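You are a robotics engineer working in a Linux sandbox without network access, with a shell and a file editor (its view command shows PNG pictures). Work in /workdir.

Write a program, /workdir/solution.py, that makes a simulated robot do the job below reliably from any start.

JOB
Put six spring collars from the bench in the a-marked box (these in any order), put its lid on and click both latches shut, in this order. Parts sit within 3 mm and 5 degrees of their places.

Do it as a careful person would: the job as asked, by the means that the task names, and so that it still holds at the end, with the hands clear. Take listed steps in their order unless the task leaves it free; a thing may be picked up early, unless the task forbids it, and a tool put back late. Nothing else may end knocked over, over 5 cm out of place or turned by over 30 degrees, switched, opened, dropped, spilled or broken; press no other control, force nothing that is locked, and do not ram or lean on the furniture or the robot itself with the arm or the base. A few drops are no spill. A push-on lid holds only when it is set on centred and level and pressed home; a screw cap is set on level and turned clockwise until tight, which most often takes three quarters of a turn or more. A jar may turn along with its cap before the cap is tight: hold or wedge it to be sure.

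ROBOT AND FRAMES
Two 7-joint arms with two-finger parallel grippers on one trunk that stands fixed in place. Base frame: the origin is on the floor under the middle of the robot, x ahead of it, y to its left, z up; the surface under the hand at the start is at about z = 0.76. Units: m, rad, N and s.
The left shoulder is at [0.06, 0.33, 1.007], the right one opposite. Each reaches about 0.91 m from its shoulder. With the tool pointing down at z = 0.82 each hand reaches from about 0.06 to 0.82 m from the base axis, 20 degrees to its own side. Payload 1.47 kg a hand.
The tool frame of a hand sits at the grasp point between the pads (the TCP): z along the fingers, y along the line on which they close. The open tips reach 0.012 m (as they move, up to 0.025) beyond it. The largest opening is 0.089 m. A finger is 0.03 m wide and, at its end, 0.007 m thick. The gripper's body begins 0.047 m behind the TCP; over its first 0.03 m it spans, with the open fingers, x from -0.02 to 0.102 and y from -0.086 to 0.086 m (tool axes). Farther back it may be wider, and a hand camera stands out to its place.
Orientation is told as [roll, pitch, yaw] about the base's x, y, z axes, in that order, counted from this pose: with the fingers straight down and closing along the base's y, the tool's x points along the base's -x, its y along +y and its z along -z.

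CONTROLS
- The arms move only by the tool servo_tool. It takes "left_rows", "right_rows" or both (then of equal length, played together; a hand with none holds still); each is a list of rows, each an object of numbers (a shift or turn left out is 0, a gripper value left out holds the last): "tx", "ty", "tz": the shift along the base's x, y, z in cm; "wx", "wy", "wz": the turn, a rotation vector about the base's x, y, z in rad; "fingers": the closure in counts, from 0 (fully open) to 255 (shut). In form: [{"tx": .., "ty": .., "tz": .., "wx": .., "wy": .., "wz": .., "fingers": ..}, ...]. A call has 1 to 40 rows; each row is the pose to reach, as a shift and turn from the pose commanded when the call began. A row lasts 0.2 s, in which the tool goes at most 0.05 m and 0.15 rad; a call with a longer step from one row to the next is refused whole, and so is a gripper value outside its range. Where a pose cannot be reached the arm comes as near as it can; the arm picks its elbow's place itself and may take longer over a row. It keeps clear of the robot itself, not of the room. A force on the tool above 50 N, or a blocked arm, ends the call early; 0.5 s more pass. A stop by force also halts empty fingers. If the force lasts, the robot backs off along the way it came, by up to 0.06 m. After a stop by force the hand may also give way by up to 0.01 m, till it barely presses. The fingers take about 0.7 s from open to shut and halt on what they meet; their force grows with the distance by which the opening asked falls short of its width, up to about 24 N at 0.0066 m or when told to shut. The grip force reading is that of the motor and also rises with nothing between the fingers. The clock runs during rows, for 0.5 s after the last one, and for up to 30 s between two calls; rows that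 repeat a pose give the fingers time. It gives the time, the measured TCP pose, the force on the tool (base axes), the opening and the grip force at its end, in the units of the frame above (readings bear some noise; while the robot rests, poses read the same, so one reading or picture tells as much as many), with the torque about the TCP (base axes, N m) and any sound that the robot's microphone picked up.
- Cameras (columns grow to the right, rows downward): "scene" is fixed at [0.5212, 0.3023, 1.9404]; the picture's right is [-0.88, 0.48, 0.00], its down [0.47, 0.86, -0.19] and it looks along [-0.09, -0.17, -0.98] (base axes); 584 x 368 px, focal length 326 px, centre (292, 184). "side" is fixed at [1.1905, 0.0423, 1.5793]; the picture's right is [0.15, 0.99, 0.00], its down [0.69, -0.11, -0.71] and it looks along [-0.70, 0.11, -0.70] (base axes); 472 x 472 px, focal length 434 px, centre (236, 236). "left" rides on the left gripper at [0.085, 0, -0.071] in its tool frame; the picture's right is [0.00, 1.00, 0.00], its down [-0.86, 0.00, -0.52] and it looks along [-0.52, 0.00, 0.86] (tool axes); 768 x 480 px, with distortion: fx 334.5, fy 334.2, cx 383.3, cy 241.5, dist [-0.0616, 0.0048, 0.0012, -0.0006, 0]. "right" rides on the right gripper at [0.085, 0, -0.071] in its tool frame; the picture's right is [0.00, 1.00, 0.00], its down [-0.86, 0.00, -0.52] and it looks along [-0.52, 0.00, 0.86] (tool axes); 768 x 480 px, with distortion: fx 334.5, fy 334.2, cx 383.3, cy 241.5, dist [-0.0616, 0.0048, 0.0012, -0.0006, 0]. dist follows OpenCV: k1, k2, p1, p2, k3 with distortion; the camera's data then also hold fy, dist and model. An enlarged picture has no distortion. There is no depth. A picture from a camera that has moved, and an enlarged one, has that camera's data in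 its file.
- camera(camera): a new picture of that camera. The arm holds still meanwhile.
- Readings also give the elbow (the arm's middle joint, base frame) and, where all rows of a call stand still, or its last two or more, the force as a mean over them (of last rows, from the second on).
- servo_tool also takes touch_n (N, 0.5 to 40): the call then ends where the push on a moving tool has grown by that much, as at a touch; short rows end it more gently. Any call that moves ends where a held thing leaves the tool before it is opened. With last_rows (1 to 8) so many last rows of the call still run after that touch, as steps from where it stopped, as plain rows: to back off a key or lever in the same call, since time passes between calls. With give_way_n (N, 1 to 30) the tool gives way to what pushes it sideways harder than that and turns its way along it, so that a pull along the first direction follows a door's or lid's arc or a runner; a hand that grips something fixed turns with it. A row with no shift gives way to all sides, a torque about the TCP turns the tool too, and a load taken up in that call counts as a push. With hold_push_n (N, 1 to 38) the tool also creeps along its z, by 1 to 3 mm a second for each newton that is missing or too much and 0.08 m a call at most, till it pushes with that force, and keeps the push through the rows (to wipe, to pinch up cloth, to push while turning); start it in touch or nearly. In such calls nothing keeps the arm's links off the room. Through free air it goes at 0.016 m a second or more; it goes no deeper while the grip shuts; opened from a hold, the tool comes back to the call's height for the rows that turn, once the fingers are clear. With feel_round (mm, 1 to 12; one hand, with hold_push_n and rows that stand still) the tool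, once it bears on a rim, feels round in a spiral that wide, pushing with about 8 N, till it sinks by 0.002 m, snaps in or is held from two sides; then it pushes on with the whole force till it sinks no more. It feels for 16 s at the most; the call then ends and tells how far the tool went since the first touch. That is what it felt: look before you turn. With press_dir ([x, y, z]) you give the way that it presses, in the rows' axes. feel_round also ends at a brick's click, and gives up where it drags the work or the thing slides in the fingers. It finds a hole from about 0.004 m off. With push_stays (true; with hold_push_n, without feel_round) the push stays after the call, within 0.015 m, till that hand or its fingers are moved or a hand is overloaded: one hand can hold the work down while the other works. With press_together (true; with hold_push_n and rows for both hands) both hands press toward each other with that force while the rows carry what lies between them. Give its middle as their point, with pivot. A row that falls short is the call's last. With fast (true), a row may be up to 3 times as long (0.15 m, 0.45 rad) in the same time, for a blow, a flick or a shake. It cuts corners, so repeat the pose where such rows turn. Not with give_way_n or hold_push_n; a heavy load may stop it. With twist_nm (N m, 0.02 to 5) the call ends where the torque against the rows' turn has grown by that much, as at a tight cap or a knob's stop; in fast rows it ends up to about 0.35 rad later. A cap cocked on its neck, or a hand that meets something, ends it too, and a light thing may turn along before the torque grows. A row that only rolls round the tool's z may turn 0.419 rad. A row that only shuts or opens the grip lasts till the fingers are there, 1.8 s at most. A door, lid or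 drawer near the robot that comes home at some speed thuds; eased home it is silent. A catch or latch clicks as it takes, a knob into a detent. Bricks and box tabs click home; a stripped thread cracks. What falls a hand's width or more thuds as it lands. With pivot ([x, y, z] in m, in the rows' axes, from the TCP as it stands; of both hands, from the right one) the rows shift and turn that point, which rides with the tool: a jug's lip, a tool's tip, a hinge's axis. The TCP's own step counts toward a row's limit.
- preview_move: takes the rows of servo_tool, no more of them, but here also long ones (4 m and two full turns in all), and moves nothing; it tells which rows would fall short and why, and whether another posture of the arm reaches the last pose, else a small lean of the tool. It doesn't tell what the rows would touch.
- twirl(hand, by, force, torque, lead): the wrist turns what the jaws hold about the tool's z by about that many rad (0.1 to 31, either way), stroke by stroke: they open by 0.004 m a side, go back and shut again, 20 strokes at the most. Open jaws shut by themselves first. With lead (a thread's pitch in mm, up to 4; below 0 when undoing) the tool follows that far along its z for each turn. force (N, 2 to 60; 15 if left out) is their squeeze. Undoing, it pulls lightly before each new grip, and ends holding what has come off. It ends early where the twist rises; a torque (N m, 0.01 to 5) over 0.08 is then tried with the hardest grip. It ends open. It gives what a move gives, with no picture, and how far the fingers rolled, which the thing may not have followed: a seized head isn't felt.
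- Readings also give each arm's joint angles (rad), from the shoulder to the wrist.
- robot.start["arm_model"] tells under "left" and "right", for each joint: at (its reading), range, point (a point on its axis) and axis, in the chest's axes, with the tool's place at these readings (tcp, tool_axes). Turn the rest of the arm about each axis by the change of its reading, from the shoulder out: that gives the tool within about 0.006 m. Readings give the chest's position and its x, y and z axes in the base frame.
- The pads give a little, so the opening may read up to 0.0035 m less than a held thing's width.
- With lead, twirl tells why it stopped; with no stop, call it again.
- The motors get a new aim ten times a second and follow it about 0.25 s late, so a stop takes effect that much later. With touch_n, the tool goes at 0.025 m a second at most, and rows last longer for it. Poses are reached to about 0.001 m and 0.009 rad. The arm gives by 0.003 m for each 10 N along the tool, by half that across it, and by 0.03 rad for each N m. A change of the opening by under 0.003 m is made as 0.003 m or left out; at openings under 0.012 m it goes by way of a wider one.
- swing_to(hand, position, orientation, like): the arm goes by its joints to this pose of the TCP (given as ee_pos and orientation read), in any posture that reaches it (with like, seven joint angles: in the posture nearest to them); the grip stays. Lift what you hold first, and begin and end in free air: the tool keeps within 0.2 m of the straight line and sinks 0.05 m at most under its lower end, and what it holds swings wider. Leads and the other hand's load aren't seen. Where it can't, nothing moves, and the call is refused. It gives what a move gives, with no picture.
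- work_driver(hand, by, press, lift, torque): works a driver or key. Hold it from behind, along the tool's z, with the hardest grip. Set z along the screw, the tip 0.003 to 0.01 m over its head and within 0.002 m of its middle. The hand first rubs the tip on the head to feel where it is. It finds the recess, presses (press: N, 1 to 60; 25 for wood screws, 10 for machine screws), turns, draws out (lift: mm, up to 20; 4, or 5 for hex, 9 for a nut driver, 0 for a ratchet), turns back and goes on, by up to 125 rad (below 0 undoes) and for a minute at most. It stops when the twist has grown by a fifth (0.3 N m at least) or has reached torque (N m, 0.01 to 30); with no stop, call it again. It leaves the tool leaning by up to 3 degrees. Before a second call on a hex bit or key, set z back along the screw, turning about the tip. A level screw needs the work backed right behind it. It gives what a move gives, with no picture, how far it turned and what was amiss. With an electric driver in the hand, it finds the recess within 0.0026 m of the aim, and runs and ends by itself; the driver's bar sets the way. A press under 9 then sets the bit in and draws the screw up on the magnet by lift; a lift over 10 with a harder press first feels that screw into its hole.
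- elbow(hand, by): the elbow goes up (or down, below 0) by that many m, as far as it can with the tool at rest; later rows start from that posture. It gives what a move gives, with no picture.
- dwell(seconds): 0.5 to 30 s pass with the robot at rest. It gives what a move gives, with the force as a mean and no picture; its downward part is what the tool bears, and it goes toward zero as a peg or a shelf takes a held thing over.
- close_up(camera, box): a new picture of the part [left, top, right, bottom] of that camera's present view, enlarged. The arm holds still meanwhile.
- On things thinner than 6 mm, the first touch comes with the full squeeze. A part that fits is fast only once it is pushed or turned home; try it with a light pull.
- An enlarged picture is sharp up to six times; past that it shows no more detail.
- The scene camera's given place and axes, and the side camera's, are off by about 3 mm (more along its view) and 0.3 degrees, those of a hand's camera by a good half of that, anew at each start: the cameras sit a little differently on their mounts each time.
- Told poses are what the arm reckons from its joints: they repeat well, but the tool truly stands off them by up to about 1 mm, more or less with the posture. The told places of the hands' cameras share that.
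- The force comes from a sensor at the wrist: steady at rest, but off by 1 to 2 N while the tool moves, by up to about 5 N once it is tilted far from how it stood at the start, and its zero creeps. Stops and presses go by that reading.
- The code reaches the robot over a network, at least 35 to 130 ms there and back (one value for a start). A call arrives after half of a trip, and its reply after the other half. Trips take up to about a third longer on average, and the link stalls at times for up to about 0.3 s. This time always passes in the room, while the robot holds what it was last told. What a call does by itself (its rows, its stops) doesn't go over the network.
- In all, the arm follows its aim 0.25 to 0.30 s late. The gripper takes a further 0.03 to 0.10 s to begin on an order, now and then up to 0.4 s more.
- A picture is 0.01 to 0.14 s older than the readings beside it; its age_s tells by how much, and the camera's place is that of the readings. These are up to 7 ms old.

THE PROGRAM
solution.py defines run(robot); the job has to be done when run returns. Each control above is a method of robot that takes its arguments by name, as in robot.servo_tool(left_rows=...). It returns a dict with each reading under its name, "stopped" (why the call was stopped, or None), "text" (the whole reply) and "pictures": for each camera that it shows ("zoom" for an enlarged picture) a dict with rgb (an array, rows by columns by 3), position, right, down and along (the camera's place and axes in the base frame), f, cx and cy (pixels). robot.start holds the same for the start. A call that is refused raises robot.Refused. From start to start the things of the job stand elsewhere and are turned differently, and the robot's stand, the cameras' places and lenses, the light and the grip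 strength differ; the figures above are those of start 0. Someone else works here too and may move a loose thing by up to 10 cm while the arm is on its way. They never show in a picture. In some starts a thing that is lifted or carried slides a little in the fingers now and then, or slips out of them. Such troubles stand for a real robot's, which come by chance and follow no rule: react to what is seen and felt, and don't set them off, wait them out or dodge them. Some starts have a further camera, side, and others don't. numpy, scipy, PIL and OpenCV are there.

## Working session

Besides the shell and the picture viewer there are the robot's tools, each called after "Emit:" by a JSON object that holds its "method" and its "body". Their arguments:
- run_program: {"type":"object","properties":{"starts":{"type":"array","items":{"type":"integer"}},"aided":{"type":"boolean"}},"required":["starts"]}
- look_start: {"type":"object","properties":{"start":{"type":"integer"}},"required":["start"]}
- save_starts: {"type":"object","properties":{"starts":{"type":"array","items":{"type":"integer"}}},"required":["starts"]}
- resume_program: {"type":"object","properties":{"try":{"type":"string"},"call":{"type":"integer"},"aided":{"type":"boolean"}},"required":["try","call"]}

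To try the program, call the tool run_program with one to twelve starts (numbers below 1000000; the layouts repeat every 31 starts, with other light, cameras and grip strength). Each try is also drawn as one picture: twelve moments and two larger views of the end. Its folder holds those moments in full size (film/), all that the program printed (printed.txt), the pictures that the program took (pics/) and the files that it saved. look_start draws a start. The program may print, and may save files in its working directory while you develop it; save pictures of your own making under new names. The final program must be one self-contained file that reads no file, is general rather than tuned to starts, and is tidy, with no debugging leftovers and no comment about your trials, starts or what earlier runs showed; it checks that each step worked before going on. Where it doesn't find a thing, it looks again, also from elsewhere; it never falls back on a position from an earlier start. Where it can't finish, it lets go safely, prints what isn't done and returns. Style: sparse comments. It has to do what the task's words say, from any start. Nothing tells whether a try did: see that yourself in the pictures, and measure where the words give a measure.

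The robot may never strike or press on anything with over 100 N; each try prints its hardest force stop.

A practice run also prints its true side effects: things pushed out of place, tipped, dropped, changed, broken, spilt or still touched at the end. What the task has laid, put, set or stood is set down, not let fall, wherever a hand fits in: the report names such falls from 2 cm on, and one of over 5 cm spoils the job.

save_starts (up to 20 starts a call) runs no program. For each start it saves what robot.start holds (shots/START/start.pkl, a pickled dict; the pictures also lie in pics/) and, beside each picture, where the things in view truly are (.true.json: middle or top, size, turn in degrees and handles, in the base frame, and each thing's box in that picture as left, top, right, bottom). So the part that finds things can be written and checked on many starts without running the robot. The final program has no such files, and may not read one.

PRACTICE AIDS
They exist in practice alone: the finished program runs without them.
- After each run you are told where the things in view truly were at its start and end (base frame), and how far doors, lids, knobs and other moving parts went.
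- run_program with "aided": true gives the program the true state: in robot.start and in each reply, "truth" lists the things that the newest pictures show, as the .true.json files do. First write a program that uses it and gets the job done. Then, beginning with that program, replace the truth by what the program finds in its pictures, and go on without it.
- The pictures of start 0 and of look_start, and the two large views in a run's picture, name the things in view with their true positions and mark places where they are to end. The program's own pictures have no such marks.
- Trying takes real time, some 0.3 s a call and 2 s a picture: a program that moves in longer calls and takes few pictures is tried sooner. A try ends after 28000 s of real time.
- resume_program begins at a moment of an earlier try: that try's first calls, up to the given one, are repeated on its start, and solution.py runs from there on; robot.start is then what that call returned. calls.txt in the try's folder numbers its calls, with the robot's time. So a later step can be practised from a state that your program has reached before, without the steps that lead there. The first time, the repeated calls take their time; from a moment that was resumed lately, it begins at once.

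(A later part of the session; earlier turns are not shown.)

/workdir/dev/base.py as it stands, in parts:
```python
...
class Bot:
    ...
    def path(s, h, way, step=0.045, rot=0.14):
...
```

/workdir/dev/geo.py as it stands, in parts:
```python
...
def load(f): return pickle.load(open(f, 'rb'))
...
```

```bash
cd /workdir && ls && ls src dev runs && cat src/a_head.py src/b_vision.py
```

```text
dev
mg.py
mont.py
pics
runs
shots
solution.py
src
start0
summ.py
summ2.py
dev:
base.py
ex1.py
ex2.py
ex3.py
ex4.py
ex5.py
ex6.py
ex7.py
geo.py
t_col.py
top.py
tv.py

runs:
003_start6
004_start8
005_start8
006_start8
007_start8
008_start8
009_start8

src:
a_head.py
b_vision.py
"""Packs six spring collars into the box, puts its lid on and clicks both latches shut."""
import itertools
from collections import namedtuple

import cv2
import numpy as np
from scipy import ndimage
from scipy.spatial import cKDTree
from scipy.spatial.transform import Rotation

BENCH = 0.76
RIM = 0.937
LID_HEIGHT = 0.016
LID_SEAT = 0.925
HINGE_OUT, HINGE_Z = 0.138, 0.922
RING, RING_TOP = 0.027, 0.782
COUNT = 6

UP = np.array([0.0, 0.0, 1.0])
deg = np.radians

Thing = namedtuple('Thing', 'at yaw score')
Pose = namedtuple('Pose', 'p R')


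def wrap(angle, period=2 * np.pi):
    return (angle + period / 2) % period - period / 2


def unit(angle):
    return np.array([np.cos(angle), np.sin(angle), 0.0])


def bearing(v):
    return np.arctan2(v[1], v[0])


def flat(v):
    return np.array([v[0], v[1], 0.0])


def turn(rotvec):
    return Rotation.from_rotvec(rotvec).as_matrix()


def to_world(thing, local):
    return thing.at + np.asarray(local, float) @ turn(UP * thing.yaw).T


def to_local(thing, points):
    return (np.asarray(points, float) - thing.at) @ turn(UP * thing.yaw)


def apart(a, b):
    return np.linalg.norm(a.at - b.at)


# ---------------------------------------------------------------- pictures

def project(pic, points):
    d = np.asarray(points, float) - pic['position']
    depth = d @ pic['along']
    x, y = (d @ pic[k] / np.maximum(depth, 1e-3) for k in ('right', 'down'))
    r2 = x * x + y * y
    if pic.get('dist') is not None:
        k1, k2, p1, p2, k3 = pic['dist']
        gain = 1 + r2 * (k1 + r2 * (k2 + r2 * k3))
        x, y = (x * gain + 2 * p1 * x * y + p2 * (r2 + 2 * x * x),
                y * gain + 2 * p2 * x * y + p1 * (r2 + 2 * y * y))
    uv = np.stack([pic['f'] * x + pic['cx'], pic.get('fy', pic['f']) * y + pic['cy']], -1) - 0.5
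    return np.where(((depth > 1e-3) & (r2 < 4))[..., None], uv, -1e4)


def bilinear(image, uv):
    uv = np.asarray(uv)
    values = ndimage.map_coordinates(image, [uv[..., 1].ravel(), uv[..., 0].ravel()], order=1, cval=np.nan)
    return values.reshape(uv.shape[:-1])


def grey(pic):
    """Brightness, with NaN where the camera sees its own fingers."""
    if 'grey' not in pic:
        image = pic['rgb'].astype(np.float32).mean(2)
        hidden = np.zeros(image.shape, np.uint8)
        for part in pic.get('fingers', ()):
            uv = project(pic, part)
            uv = uv[uv[:, 0] > -1e4]
            if len(uv) > 2:
                cv2.fillConvexPoly(hidden, cv2.convexHull(np.round(uv).astype(np.int32)), 1)
        image[hidden > 0] = np.nan
        pic['grey'] = image
    return pic['grey']


class TopView:
    """A picture resampled on a level plane: columns run along x, rows along y."""

    def __init__(self, pic, centre, half, z, res):
        self.pic, self.z, self.res = pic, z, res
        self.corner = np.asarray(centre[:2], float) - half
        xs, ys = (self.corner[k] + res * np.arange(int(2 * half[k] / res)) for k in (0, 1))
        self.points = np.stack(np.broadcast_arrays(xs[None, :], ys[:, None], z), -1)
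        self.uv = project(pic, self.points).astype(np.float32)
        shrink = res * pic['f'] / np.linalg.norm(np.append(centre[:2], z) - pic['position'])
        source = cv2.GaussianBlur(grey(pic), (0, 0), 0.4 * shrink) if shrink > 1.5 else grey(pic)
        self.image = self.resample(source)
        self.seen = np.isfinite(self.image)

    def resample(self, image):
        return cv2.remap(image, self.uv, None, cv2.INTER_LINEAR, borderValue=np.nan)

    def cell(self, points):
        eye = self.pic['position']
        scale = (eye[2] - self.z) / (eye[2] - points[..., 2:])
        return (eye[:2] + (points[..., :2] - eye[:2]) * scale - self.corner) / self.res


def peaks(score, size, most, least):
    rows, cols = np.nonzero((score == ndimage.maximum_filter(score, size)) & (score > least))
    order = np.argsort(-score[rows, cols])[:most]
    return list(zip(rows[order], cols[order]))


# ---------------------------------------------------------------- collars

def circle(radius, z, n=48):
    a = np.linspace(0, 2 * np.pi, n, endpoint=False)
    return np.stack([radius * np.cos(a), radius * np.sin(a), np.full(n, z)], 1)


def handle_wires(shift=0.0):
    wires = []
    for side, stem_z, loop_z in ((-1, 0.780, 0.763), (1, 0.763, 0.780)):
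        root, tip = np.array([0.025, side * 0.011]), np.array([0.094, side * 0.044])
        across = shift * np.array([-side * 0.43, 0.9])
        wires.append([[*(root + (tip - root) * k + across), z]
                      for z, start, n in ((stem_z, 0.15, 18), (loop_z, 0.58, 8))
                      for k in np.linspace(start, 0.95, n)])
    return np.array(wires)


COIL = np.stack([circle(RING, z) for z in (0.764, 0.769, 0.775, 0.780)])
HANDLES = handle_wires()


def wire_evidence(view):
    """How strongly each cell stands out from the bench round it, 0 to 1."""
    image = np.where(view.seen, view.image, np.median(view.image[view.seen]))
    step = 0.003 / view.res
    small = cv2.resize(image, None, fx=1 / step, fy=1 / step, interpolation=cv2.INTER_NEAREST)
    ground = cv2.medianBlur(small.astype(np.uint8), 17).astype(np.float32)
    ground = cv2.resize(ground, image.shape[::-1], interpolation=cv2.INTER_LINEAR)
    rise = (image - ground) / (12 + 0.45 * ground)
    return np.where(view.seen, np.clip(np.maximum(rise, -rise - 0.3), 0, 1), np.nan).astype(np.float32)


def seen_mean(values, least=0.4):
    seen = np.isfinite(values)
    return np.where(seen, values, 0).sum(-1) / np.maximum(seen.sum(-1), least * values.shape[-1])


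def coil_score(view, evidence, centres):
    def level(points):
        return bilinear(evidence, view.cell(centres[:, None, None, :] + points))
    coil = level(COIL).mean(1)
    inside = level(np.stack([circle(RING - 0.0055, z) for z in (0.762, 0.781)])).min(1)
    outside = level(np.stack([circle(RING + 0.0055, z) for z in (0.762, 0.781)])).min(1)
    return seen_mean(coil - 0.5 * (inside + outside), 0.7)


def handle_score(view, evidence, centre, yaws):
    spin = Rotation.from_rotvec(np.outer(yaws, UP)).as_matrix()

    def level(shift):
        return bilinear(evidence, view.cell(centre + np.einsum('aij,hkj->ahki', spin, handle_wires(shift))))
    wire = np.maximum(level(-0.001), level(0.001))
    each = seen_mean(wire - np.minimum(level(-0.006), level(0.006)), 0.6)
    return 0.5 * (each.mean(1) + each.min(1))


def find_collars(pic, centre, half, res=0.001):
    """Collars lying on the bench; `at` is the middle of the coil and `yaw` points between the handles."""
    view = TopView(pic, centre, np.asarray(half), 0.772, res)
    if view.seen.mean() < 0.02:
        return []
    evidence = wire_evidence(view)
    n = int(0.042 / res)
    r = res * np.hypot(*np.mgrid[-n:n + 1, -n:n + 1])
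    ring, beside = abs(r - RING) < 0.0035, (r < 0.019) | ((r > 0.035) & (r < 0.041))
    kernel = (ring / ring.sum() - beside / beside.sum()).astype(np.float32)
    rough = cv2.filter2D(np.nan_to_num(evidence), -1, kernel, borderType=cv2.BORDER_CONSTANT)
    grid = np.array([(x, y, 0.0) for x in range(-3, 4) for y in range(-3, 4)])
    found = []
    for row, col in peaks(rough, int(0.03 / res), 16, 0.12):
        at = flat(view.points[row, col])
        for step in (0.0012, 0.0003):
            scores = coil_score(view, evidence, at + grid * step)
            at, coil = at + grid[scores.argmax()] * step, scores.max()
        yaws = deg(np.arange(0, 360, 1.5))
        scores = ndimage.gaussian_filter1d(handle_score(view, evidence, at, yaws), 0.8, mode='wrap')
        found.append(Thing(at, wrap(yaws[scores.argmax()]), (coil, scores.max())))
    return found
```

```bash
cd /workdir && cat dev/base.py && cat dev/tv.py dev/t_col.py dev/geo.py
```

```text
import numpy as np, cv2, pickle
from scipy.spatial.transform import Rotation as Rot

DOWN = np.diag([-1.0, 1.0, -1.0])
SH = {'left': np.array([0.06, 0.33, 1.007]), 'right': np.array([0.06, -0.33, 1.007])}
Z = np.array([0, 0, 1.0])
def wrap(a): return (a + np.pi) % (2 * np.pi) - np.pi
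def unit(a): return np.array([np.cos(a), np.sin(a), 0.0])
def turn(v): return Rot.from_rotvec(v).as_matrix()
def tool(head, lean=0.0, toward=0.0):
    """x of the tool heads for `head`; the fingers lean by `lean` toward the compass direction `toward`."""
    return turn(np.cross(unit(toward), Z) * lean) @ turn(Z * (head - np.pi)) @ DOWN
def split(R):
    a = np.cross(-Z, R[:, 2]); n = np.linalg.norm(a)
    v = a / n * np.arctan2(n, -R[2, 2]) if n > 1e-9 else np.zeros(3)
    x = turn(-v) @ R[:, 0]
    return np.arctan2(x[1], x[0]), v
def azim(h, p): return np.arctan2(p[1] - SH[h][1], p[0] - SH[h][0])
def slack(h, p, R):
    d = SH[h] - (p - 0.247 * R[:, 2]); a = d @ R[:, 2]
    return 0.6488 - np.hypot(a, np.linalg.norm(d - a * R[:, 2]) - 0.076)

class Bot:
    def __init__(s, robot):
        s.r = robot; s.last = robot.start; s.n = 0; s.verbose = True
    def take(s, rep):
        s.last = {**s.last, **rep}; return rep
    def pos(s, h): return np.array(s.last[h + '_ee_pos'], float)
    def rot(s, h): return Rot.from_euler('xyz', s.last[h + '_orientation']).as_matrix() @ DOWN
    def force(s, h): return np.array(s.last[h + '_contact_force'], float)
    def path(s, h, way, step=0.045, rot=0.14):
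        p, R = s.pos(h), s.rot(h); hd, v = split(R)
        q7 = s.last[h + '_joint angles'][6] * (1 if h == 'left' else -1)
        tw = q7 + wrap(hd - azim(h, p) - q7)
        out = []
        for q, Q in way:
            q = p if q is None else np.array(q, float); Q = R if Q is None else Q
            hd2, v2 = split(Q); tw2 = wrap(hd2 - azim(h, q))
            if abs(wrap(tw2 - tw)) < 0.5 and abs(tw + wrap(tw2 - tw)) < 3.6: tw2 = tw + wrap(tw2 - tw)
            a0, a1 = tw + azim(h, p), tw2 + azim(h, q)
            n = max(1, int(np.ceil(max(np.linalg.norm(q - p) / step, (np.hypot(a1 - a0, np.linalg.norm(v2 - v))) / rot))))
            for k in range(1, n + 1):
                t = k / n
                out.append((p + (q - p) * t, turn(v + (v2 - v) * t) @ tool(a0 + (a1 - a0) * t)))
            p, R, v, tw = q, Q, v2, tw2
        return out
    def rows(s, h, poses, fingers=None):
        p0, R0 = s.pos(h), s.rot(h); out = []
        for p, R in poses:
            row = dict(zip(('tx', 'ty', 'tz', 'wx', 'wy', 'wz'), map(float, (*(p - p0) * 100, *Rot.from_matrix(R @ R0.T).as_rotvec()))))
            if fingers is not None: row['fingers'] = fingers
            out.append(row)
        return out
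    def show(s, h, what, rep):
        extra = [l for l in rep['text'].split('\n') if not l.startswith(('left_', 'right_', 'chest', 'time', 'left joints', 'right joints', 'stopped'))]
        if not s.verbose: return
        print('%5.1f' % s.last['time'], what, h[0], s.pos(h), 'F', s.last[h + '_contact_force'], 'gap', s.last[h + '_finger_gap'], (rep['stopped'] or '')[:75], extra or '', latches(s.last) if s.verbose > 1 else '')
    def play(s, h, poses, fingers=None, **kw):
        while poses:
            n = 1
            while n < min(40, len(poses)) and Rot.from_matrix(poses[n][1] @ s.rot(h).T).magnitude() < 2.6: n += 1
            rep = s.take(s.r.servo_tool(**{h + '_rows': s.rows(h, poses[:n], fingers)}, **kw))
            s.show(h, 'go', rep)
            if rep['stopped'] or np.linalg.norm(s.pos(h) - poses[n - 1][0]) > 0.01: 
                print('   short of', poses[n - 1][0].round(4)); break
            poses = poses[n:]
        return rep
    def go(s, h, p=None, R=None, step=0.045, rot=0.14, **kw):
        return s.play(h, s.path(h, [(p, R)], step, rot), **kw)
    def by(s, h, d, step=0.045, **kw):
        n = max(1, int(np.ceil(np.linalg.norm(d) / step)))
        rows = [dict(zip(('tx', 'ty', 'tz'), map(float, np.array(d) * 100 * k / n))) for k in range(1, n + 1)]
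        rep = s.take(s.r.servo_tool(**{h + '_rows': rows}, **kw)); s.show(h, 'by', rep); return rep
    def grip(s, h, gap):
        c = int(round(np.clip((0.0888 - gap) / 0.00035, 0, 255))) if gap > 0 else 255
        rep = s.take(s.r.servo_tool(**{h + '_rows': [{'fingers': c}]})); s.show(h, 'grip', rep); return rep
    def rest(s, h, t=0.5):
        rep = s.take(s.r.dwell(seconds=t)); s.show(h, 'dwell', rep); return rep
    def snap(s, cam, tag='', box=None):
        rep = s.r.camera(camera=cam) if box is None else s.r.close_up(camera=cam, box=[int(v) for v in box])
        s.take(rep)
        pic = rep['pictures']['zoom' if box is not None else cam]
        s.n += 1
        pickle.dump(dict(pic=pic, cam=cam, truth=rep.get('truth'), state={k: v for k, v in s.last.items() if k not in ('pictures', 'truth')}), open(f'v{s.n:03d}_{tag}.pkl', 'wb'))
        cv2.imwrite(f'v{s.n:03d}_{tag}.png', pic['rgb'][:, :, ::-1])
        return pic
    def zoom(s, cam, P, r, tag=''):
        pic = s.r.start['pictures'][cam] if cam in ('scene', 'side') else s.snap(cam, tag + 'w')
        d = np.array(P) - pic['position']; z = d @ pic['along']
        u = pic['cx'] + pic['f'] * (d @ pic['right']) / z; v = pic['cy'] + pic['f'] * (d @ pic['down']) / z; w = pic['f'] * r / z
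        H, W = pic['rgb'].shape[:2]
        return s.snap(cam, tag, [max(0, u - w), max(0, v - w), min(W, u + w), min(H, v + w)])

def things(rep, name):
    return [x for x in rep['truth'] if x['name'] == name and 'centre' in x]

def latches(rep):
    T = rep.get('truth', [])
    return ' '.join(['%s=%s' % (x['name'].split()[-2][0] + x['name'].split()[-1][0], x['now']) for x in T if 'latch' in x['name']] + ['%s %s %s/%s' % (x['name'][-3:], x['centre'], x['yaw'], x['tilt']) for x in T if x['name'] in ('A-marked box', 'A-marked box lid') and 'centre' in x])
import pickle, json, glob, sys, os, time
sys.path.insert(0,'dev')
def code(*parts):
    g={}
    exec(compile(''.join(open(f).read() for f in parts),'src','exec'),g); return g
def truth(i):
    T={}
    for f in glob.glob(f'shots/{i}/pics/*.true.json'):
        for t in json.load(open(f))['things']:
            if 'centre' in t: T[(t['name'],tuple(t['centre']))]=t
    return list(T.values())
import numpy as np
def ring_of(t):
    a=np.radians(t['yaw']); c,s=np.cos(a),np.sin(a)
    return np.array([t['centre'][0]-0.0345*c+0.006*s, t['centre'][1]-0.0345*s-0.006*c,0]),a
from tv import *
globals().update(code('src/a_head.py','src/b_vision.py'))
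for cam in sys.argv[1:]:
    good=[];bad=[];miss=0;err=[];t0=time.time()
    for i in range(40):
        s=pickle.load(open(f'shots/{i}/start.pkl','rb'))
        T=[ring_of(t) for t in truth(i) if t['name']=='spring collar']
        F=find_collars(s['pictures'][cam],[.6,-.1],[.35,.42])
        hit=set()
        for f in F:
            d=[np.linalg.norm(f.at-t[0]) for t in T]; k=int(np.argmin(d))
            if d[k]<0.02 and k not in hit:
                hit.add(k); good.append(f.score); e=turn(UP*T[k][1]).T@(f.at-T[k][0]); err.append([e[0]*1e3,e[1]*1e3,np.degrees(wrap(f.yaw-T[k][1]))])
            else: bad.append((*f.score,i,*f.at[:2]))
        miss+=6-len(hit)
    good=np.array(good);bad=np.array(bad);err=np.array(err)
    np.set_printoptions(precision=2,suppress=True)
    print(cam,'miss',miss,'t',(time.time()-t0)/40)
    print(' good pct',np.percentile(good,[0,2,5,10,50],axis=0).T)
    print(' bad',bad[np.argsort(-bad[:,:2].min(1))[:6]])
    ok=abs(err[:,2])<15
    print(' err',err[ok].mean(0),err[ok].std(0),'yaw wrong',(~ok).sum(), good[~ok])
import numpy as np, cv2, pickle
def project(pic, P):
    d = np.asarray(P, float) - pic['position']
    z = d @ pic['along']; x = d @ pic['right'] / z; y = d @ pic['down'] / z
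    if pic.get('dist') is not None:
        k1, k2, p1, p2, k3 = pic['dist']; r = x * x + y * y
        g = 1 + r * (k1 + r * (k2 + r * k3))
        x, y = x * g + 2 * p1 * x * y + p2 * (r + 2 * x * x), y * g + p1 * (r + 2 * y * y) + 2 * p2 * x * y
    return np.stack([pic['f'] * x + pic['cx'], pic.get('fy', pic['f']) * y + pic['cy']], -1)
def ortho(pic, c, yaw, z, half, res, grid=True):
    a = np.arange(-half[0], half[0], res); b = np.arange(half[1], -half[1], -res)
    A, B = np.meshgrid(a, b)
    P = np.stack([c[0] + A * np.cos(yaw) - B * np.sin(yaw), c[1] + A * np.sin(yaw) + B * np.cos(yaw), A * 0 + z], -1)
    uv = (project(pic, P) - 0.5).astype(np.float32)
    im = cv2.remap(pic['rgb'][:, :, ::-1].copy(), uv[..., 0], uv[..., 1], cv2.INTER_CUBIC)
    if grid:
        for v in range(-30, 31):
            x = int(round((v * .01 + half[0]) / res)); y = int(round((half[1] - v * .01) / res))
            L = 14 if v % 5 == 0 else 7
            x0, y0 = int(half[0] / res), int(half[1] / res)
            cv2.line(im, (x, y0 - L), (x, y0 + L), (0, 255, 255), 1); cv2.line(im, (x0 - L, y), (x0 + L, y), (0, 255, 255), 1)
    return im
def load(f): return pickle.load(open(f, 'rb'))
def plane(pic, o, U, V, ra, rb, res, grid=0.01):
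    a = np.arange(ra[0], ra[1], res); b = np.arange(rb[1], rb[0], -res)
    A, B = np.meshgrid(a, b)
    P = np.array(o) + A[..., None] * np.array(U) + B[..., None] * np.array(V)
    uv = (project(pic, P) - 0.5).astype(np.float32)
    im = cv2.remap(pic['rgb'][:, :, ::-1].copy(), uv[..., 0], uv[..., 1], cv2.INTER_CUBIC)
    im = (255 * (im / 255.) ** 0.6).astype(np.uint8)
    ov = im.copy()
    for v in range(-40, 41):
        x = int(round((v * grid - ra[0]) / res)); y = int(round((rb[1] - v * grid) / res))
        col = (0, 0, 255) if v == 0 else (0, 255, 255) if v % 5 == 0 else (0, 160, 0)
        cv2.line(ov, (x, 0), (x, im.shape[0]), col, 1); cv2.line(ov, (0, y), (im.shape[1], y), col, 1)
    return cv2.addWeighted(im, .65, ov, .35, 0)
```

```bash
cd /workdir && cat mg.py; cat dev/ex7.py; cat dev/ex6.py | head -80; cat dev/top.py; python3 - <<'E'
import pickle,json
s=pickle.load(open('shots/0/start.pkl','rb'))
print(s.keys())
print(json.dumps(s['arm_model'],default=lambda x:x.tolist())[:3000])
print(open('shots/0/pics/000_scene.true.json').read()[:3000] if __import__('os').path.exists('shots/0/pics/000_scene.true.json') else __import__('os').listdir('shots/0/pics'))
E
```

```text
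import sys,cv2,numpy as np
out=sys.argv[1]; ncol=int(sys.argv[2]); W=int(sys.argv[3])
ims=[cv2.imread(f) for f in sys.argv[4:]]
ims=[cv2.resize(i,(W,int(i.shape[0]*W/i.shape[1])),interpolation=cv2.INTER_AREA if i.shape[1]>W else cv2.INTER_CUBIC) for i in ims]
H=max(i.shape[0] for i in ims)
ims=[np.pad(i,((0,H-i.shape[0]),(0,0),(0,0))) for i in ims]
for i,f in zip(ims,sys.argv[4:]): cv2.putText(i,'/'.join(f.split('/')[-2:])[-32:],(4,14),0,0.5,(0,255,255),1)
while len(ims)%ncol: ims.append(ims[0]*0)
cv2.imwrite(out,np.vstack([np.hstack(ims[k:k+ncol]) for k in range(0,len(ims),ncol)]))
def run(robot):
    b = Bot(robot); L = 'left'; Rr = 'right'; b.verbose = 1
    by = np.radians(89); B = np.array([0.517, 0.288, 0]); n = -unit(by)
    b.by(Rr, n * 0.1 + Z * 0.05)
    R = tool(0.0 + by - np.pi / 2)
    b.go(L, B + 0.12 * n + Z * 1.0, R)
    b.grip(L, 0.06)
    for s in (0.09, 0.1, 0.104, 0.108, 0.112, 0.12):
        p = B + (s + 0.0335) * n + Z * 0.968
        b.verbose = 0
        b.go(L, p, R); b.go(L, p, R)
        b.by(L, [0, 0, -0.03], step=0.001, touch_n=1.5)
        print('PROBE', s, round((b.pos(L) - B) @ n - 0.0335, 4), round(b.pos(L)[2] - 0.0212, 4), b.force(L))
        b.go(L, p, R)
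    b.verbose = 2
    b.grip(L, 0.044)
    p = B + 0.13 * n + Z * 0.972
    b.go(L, p, R); b.go(L, p, R)
    b.by(L, [0, 0, -0.03], step=0.001, touch_n=2)
    b.take(robot.servo_tool(left_rows=[{}] * 5, hold_push_n=10)); b.show(L, 'push', b.last)
    b.snap(L, 'pre')
    b.grip(L, 0.0); print(b.last['left_grip_force'])
    b.snap(L, 'pinch')
    b.rest(L, 1)
def run(robot):
    b = Bot(robot); L = 'left'; Rr = 'right'; b.verbose = 2
    by = np.radians(89); B = np.array([0.517, 0.287, 0]); n = -unit(by)
    P = B + 0.138 * n + Z * 0.922
    R = tool(by, np.radians(60), by)
    def at(r, z):
        return P + r * n + z * Z - (0.0245 * R[:, 2] + 0.015 * R[:, 0])
    b.grip(L, 0.0)
    b.go(L, B + Z * 0.975 - 0.04 * n, None)
    b.by(L, [0, 0, -0.03], step=0.002, touch_n=3)
    b.take(robot.servo_tool(left_rows=[{}] * 8, hold_push_n=30, push_stays=True)); b.show(L, 'push', b.last)
    b.go(Rr, at(0.012, 0.018), R, step=0.01)
    b.snap(Rr, 'pre')
    for k in range(14):
        b.by(Rr, -n * 0.0015)
        if 'click' in b.last['text']: print(b.last['text']); break
    b.by(Rr, n * 0.03)
    b.snap(Rr, 'end'); print(latches(b.last))
    b.by(L, [0, 0, 0.1])
    b.go(Rr, at(0.03, 0.12), R)
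    b.snap(Rr, 'end'); print(latches(b.last))
import sys; sys.path.insert(0,'dev')
from geo import *
ims=[]
for i in map(int,sys.argv[2:]):
    s=load(f'shots/{i}/start.pkl'); p=s['pictures']['scene']
    im=ortho(p,[0.7,0.1],-np.pi/2,.76,(.85,.55),.0036,False)
    for x in np.arange(.2,1.25,.1):
        r=int((1.25-x)/.0036); cv2.line(im,(0,r),(im.shape[1],r),(0,120,0) if abs(x*10%5)>.1 else (0,255,255),1)
    for y in np.arange(-.7,.95,.1):
        c=int((.95-y)/.0036); cv2.line(im,(c,0),(c,im.shape[0]),(0,120,0) if abs(round(y*10)%5)>.1 else (0,255,255),1)
    cv2.putText(im,str(i),(5,25),0,0.9,(0,255,255),2); ims.append(im)
n=int(sys.argv[1])
cv2.imwrite('/tmp/m1.png',np.vstack([np.hstack(ims[k:k+n]) for k in range(0,len(ims),n)]))
dict_keys(['stopped', 'text', 'time', 'left_ee_pos', 'left_orientation', 'left_contact_force', 'left_ft_torque', 'left_finger_gap', 'left_grip_force', 'left_joint angles', 'left_elbow', 'right_ee_pos', 'right_orientation', 'right_contact_force', 'right_ft_torque', 'right_finger_gap', 'right_grip_force', 'right_joint angles', 'right_elbow', 'chest position', 'chest axes', 'pictures', 'arm_model'])
{"left": {"at": [1.12085, -0.71663, -0.6168, 2.141, -0.39078, 1.61356, -2.52689], "range": [[-3.05433, 3.05433], [-2.02458, 2.05949], [-3.05433, 3.05433], [-0.05236, 3.15905], [-3.05433, 3.05433], [-1.65806, 3.10669], [-3.05433, 3.05433]], "point": [[0.06, 0.33, 0.0], [0.06, 0.33, 0.0], [-0.0237, 0.5033, 0.2209], [0.0177, 0.4874, 0.2491], [0.3121, 0.3168, 0.3357], [0.3121, 0.3168, 0.3357], [0.3745, 0.2732, 0.2388]], "axis": [[0.0, 0.0, -1.0], [0.9005, 0.4349, 0.0], [0.2856, -0.5914, -0.7541], [0.5449, 0.7475, -0.3799], [-0.8178, 0.5738, -0.044], [0.5743, 0.8186, 0.0007], [-0.0014, 0.0001, 1.0]], "slides": [false, false, false, false, false, false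, false], "tcp": [0.3747, 0.2731, 0.089], "tool_axes": [[-1.0, -0.0029, -0.0014], [-0.0029, 1.0, -0.0001], [0.0014, -0.0001, -1.0]]}, "right": {"at": [0.62902, -0.17366, 0.06231, 1.9162, 0.01065, 1.40063, -2.45341], "range": [[-3.05433, 3.05433], [-2.02458, 2.05949], [-3.05433, 3.05433], [-0.05236, 3.15905], [-3.05433, 3.05433], [-1.65806, 3.10669], [-3.05433, 3.05433]], "point": [[0.06, -0.33, 0.0], [0.06, -0.33, 0.0], [0.0191, -0.3598, 0.2886], [0.0589, -0.3268, 0.2976], [0.3292, -0.1033, 0.3154], [0.3292, -0.1033, 0.3154], [0.3877, -0.0552, 0.2183]], "axis": [[0.0, 0.0, 1.0], [-0.5884, 0.8086, 0.0], [-0.1397, -0.1017, 0.985], [-0.6367, 0.771, -0.0107], [0.7608, 0.626, -0.1711], [-0.6354, 0.7722, -0.0002], [-0.0012, -0.0013, -1.0]], "slides": [false, false, false, false, false, false, false], "tcp": [0.3875, -0.0554, 0.0685], "tool_axes": [[-1.0, -0.0002, 0.0012], [-0.0002, 1.0, -0.0013], [-0.0012, -0.0013, -1.0]]}}
{"time_s": 0.0, "things": [{"name": "spring collar", "centre": [0.412, -0.054, 0.771], "size": [0.126, 0.078, 0.023], "yaw": -7.0, "tilt": 0, "foot_top_z": [0.759, 0.783], "box": [259, 135, 286, 162]}, {"name": "A-marked box", "top": [0.504, 0.268, 0.763], "size": [0.217, 0.142], "yaw": -149.0}, {"name": "spring collar", "centre": [0.557, -0.04, 0.771], "size": [0.126, 0.078, 0.023], "yaw": 0.0, "tilt": 0, "foot_top_z": [0.759, 0.783], "box": [227, 156, 251, 185]}, {"name": "spring collar", "centre": [0.41, 0.04, 0.771], "size": [0.126, 0.078, 0.023], "yaw": 0.0, "tilt": 0, "foot_top_z": [0.759, 0.783], "box": [273, 156, 298, 185]}, {"name": "spring collar", "centre": [0.613, -0.191, 0.771], "size": [0.126, 0.078, 0.023], "yaw": -7.0, "tilt": 0, "foot_top_z": [0.759, 0.783], "box": [194, 129, 223, 156]}, {"name": "spring collar", "centre": [0.69, 0.028, 0.771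], "size": [0.126, 0.078, 0.023], "yaw": -92.0, "tilt": 0, "foot_top_z": [0.759, 0.783], "box": [197, 190, 229, 216]}, {"name": "spring collar", "centre": [0.441, -0.172, 0.771], "size": [0.126, 0.078, 0.023], "yaw": -12.0, "tilt": 0, "foot_top_z": [0.759, 0.783], "box": [236, 114, 262, 138]}, {"name": "A-marked box", "centre": [0.504, 0.268, 0.848], "size": [0.283, 0.196, 0.177], "yaw": -149.0, "tilt": 0, "foot_top_z": [0.76, 0.937], "box": [244, 184, 336, 286]}, {"name": "A-marked box lid", "centre": [0.511, 0.579, 0.768], "size": [0.278, 0.203, 0.016], "yaw": -166.0, "tilt": 0, "foot_top_z": [0.76, 0.776], "box": [287, 271, 379, 368]}, {"name": "A-marked box rear latch", "centre": [0.384, 0.195, 0.911], "handles": [[0.385, 0.196, 0.901]], "moves": "turns", "axis": [0.52, -0.86, 0.0], "pivot": [0.386, 0.196, 0.922], "now": 165.0, "shut_open": [0.0, 165.0], "box": [302, 188, 325, 203]}, {"name": "grey latch tongue", "centre": [0.376, 0.19, 0.904], "moves": "turns", "axis": [0.52, -0.86, 0.0], "pivot": [0.38, 0.193, 0.902], "now": 0.0, "shut_open": [0.0, 20.0], "box": [303, 185, 325, 201]}, {"name": "collar grip", "centre": [0.391, -0.066, 0.775], "handles": [[0.452, -0.104, 0.771]], "moves": "turns", "axis": [0.0, 0.0, 1.0], "pivot": [0.381, -0.059, 0.774], "now": -0.0, "shut_open": [0.0, 40.0], "box": [251, 134, 287, 149]}, {"name": "collar grip", "centre": [0.39, 0.026, 0.775], "handles": [[0.455, -0.005, 0.771]], "moves": "turns", "axis": [0.0, 0.0, 1.0], "pivot": [0.38, 0.032, 0.774], "now": -0.0, "shut_open": [0.0, 40.0], "box": [262, 154, 299, 170]}, {"name": "A-marked box front latch", "centre": [0.625, 0.34, 0.911], "handles": [[0.624, 0.34, 0.901]], "moves": "turns", "axis": [-0.52, 0.86, 0.0], "pivot": [0.623, 0.339, 0.922], "now": 165.0, "shut_open": [0.0, 165.0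], "box": [255, 267, 279, 282]}, {"name": "collar grip", "centre": [0.419, -0.181, 0.775], "handles": [[0.476, -0.226, 0.771]], "moves": "turns", "axis": [0.0, 0.0, 1.0], "pivot": [0.41, -0.174, 0.774], "now": -0.0, "shut_open": [0.0, 40.0], "box": [230, 112, 266, 127]}, {"name": "grey latch tongue", "centre": [0.633, 0.345
```

View /workdir/start0/pics/000_side.png

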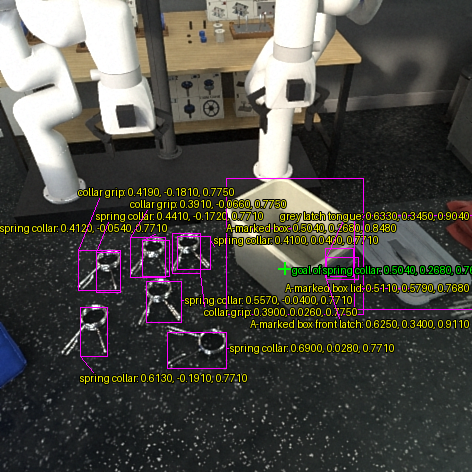

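```bash
cd /workdir && ls shots/0/pics && python3 mg.py /tmp/m1.png 4 500 $(for i in 0 1 2 5 10 12 16 17 25 30 7 21; do ls shots/$i/pics/*scene.png; done) && python3 mg.py /tmp/m2.png 4 500 $(for i in 0 1 2 5 10 12 16 17 25 30 7 21; do ls shots/$i/pics/*left.png; done)
```

```text
000_left.json
000_left.png
000_left.true.json
000_right.json
000_right.png
000_right.true.json
000_scene.json
000_scene.png
000_scene.true.json
000_side.json
000_side.png
000_side.true.json
```

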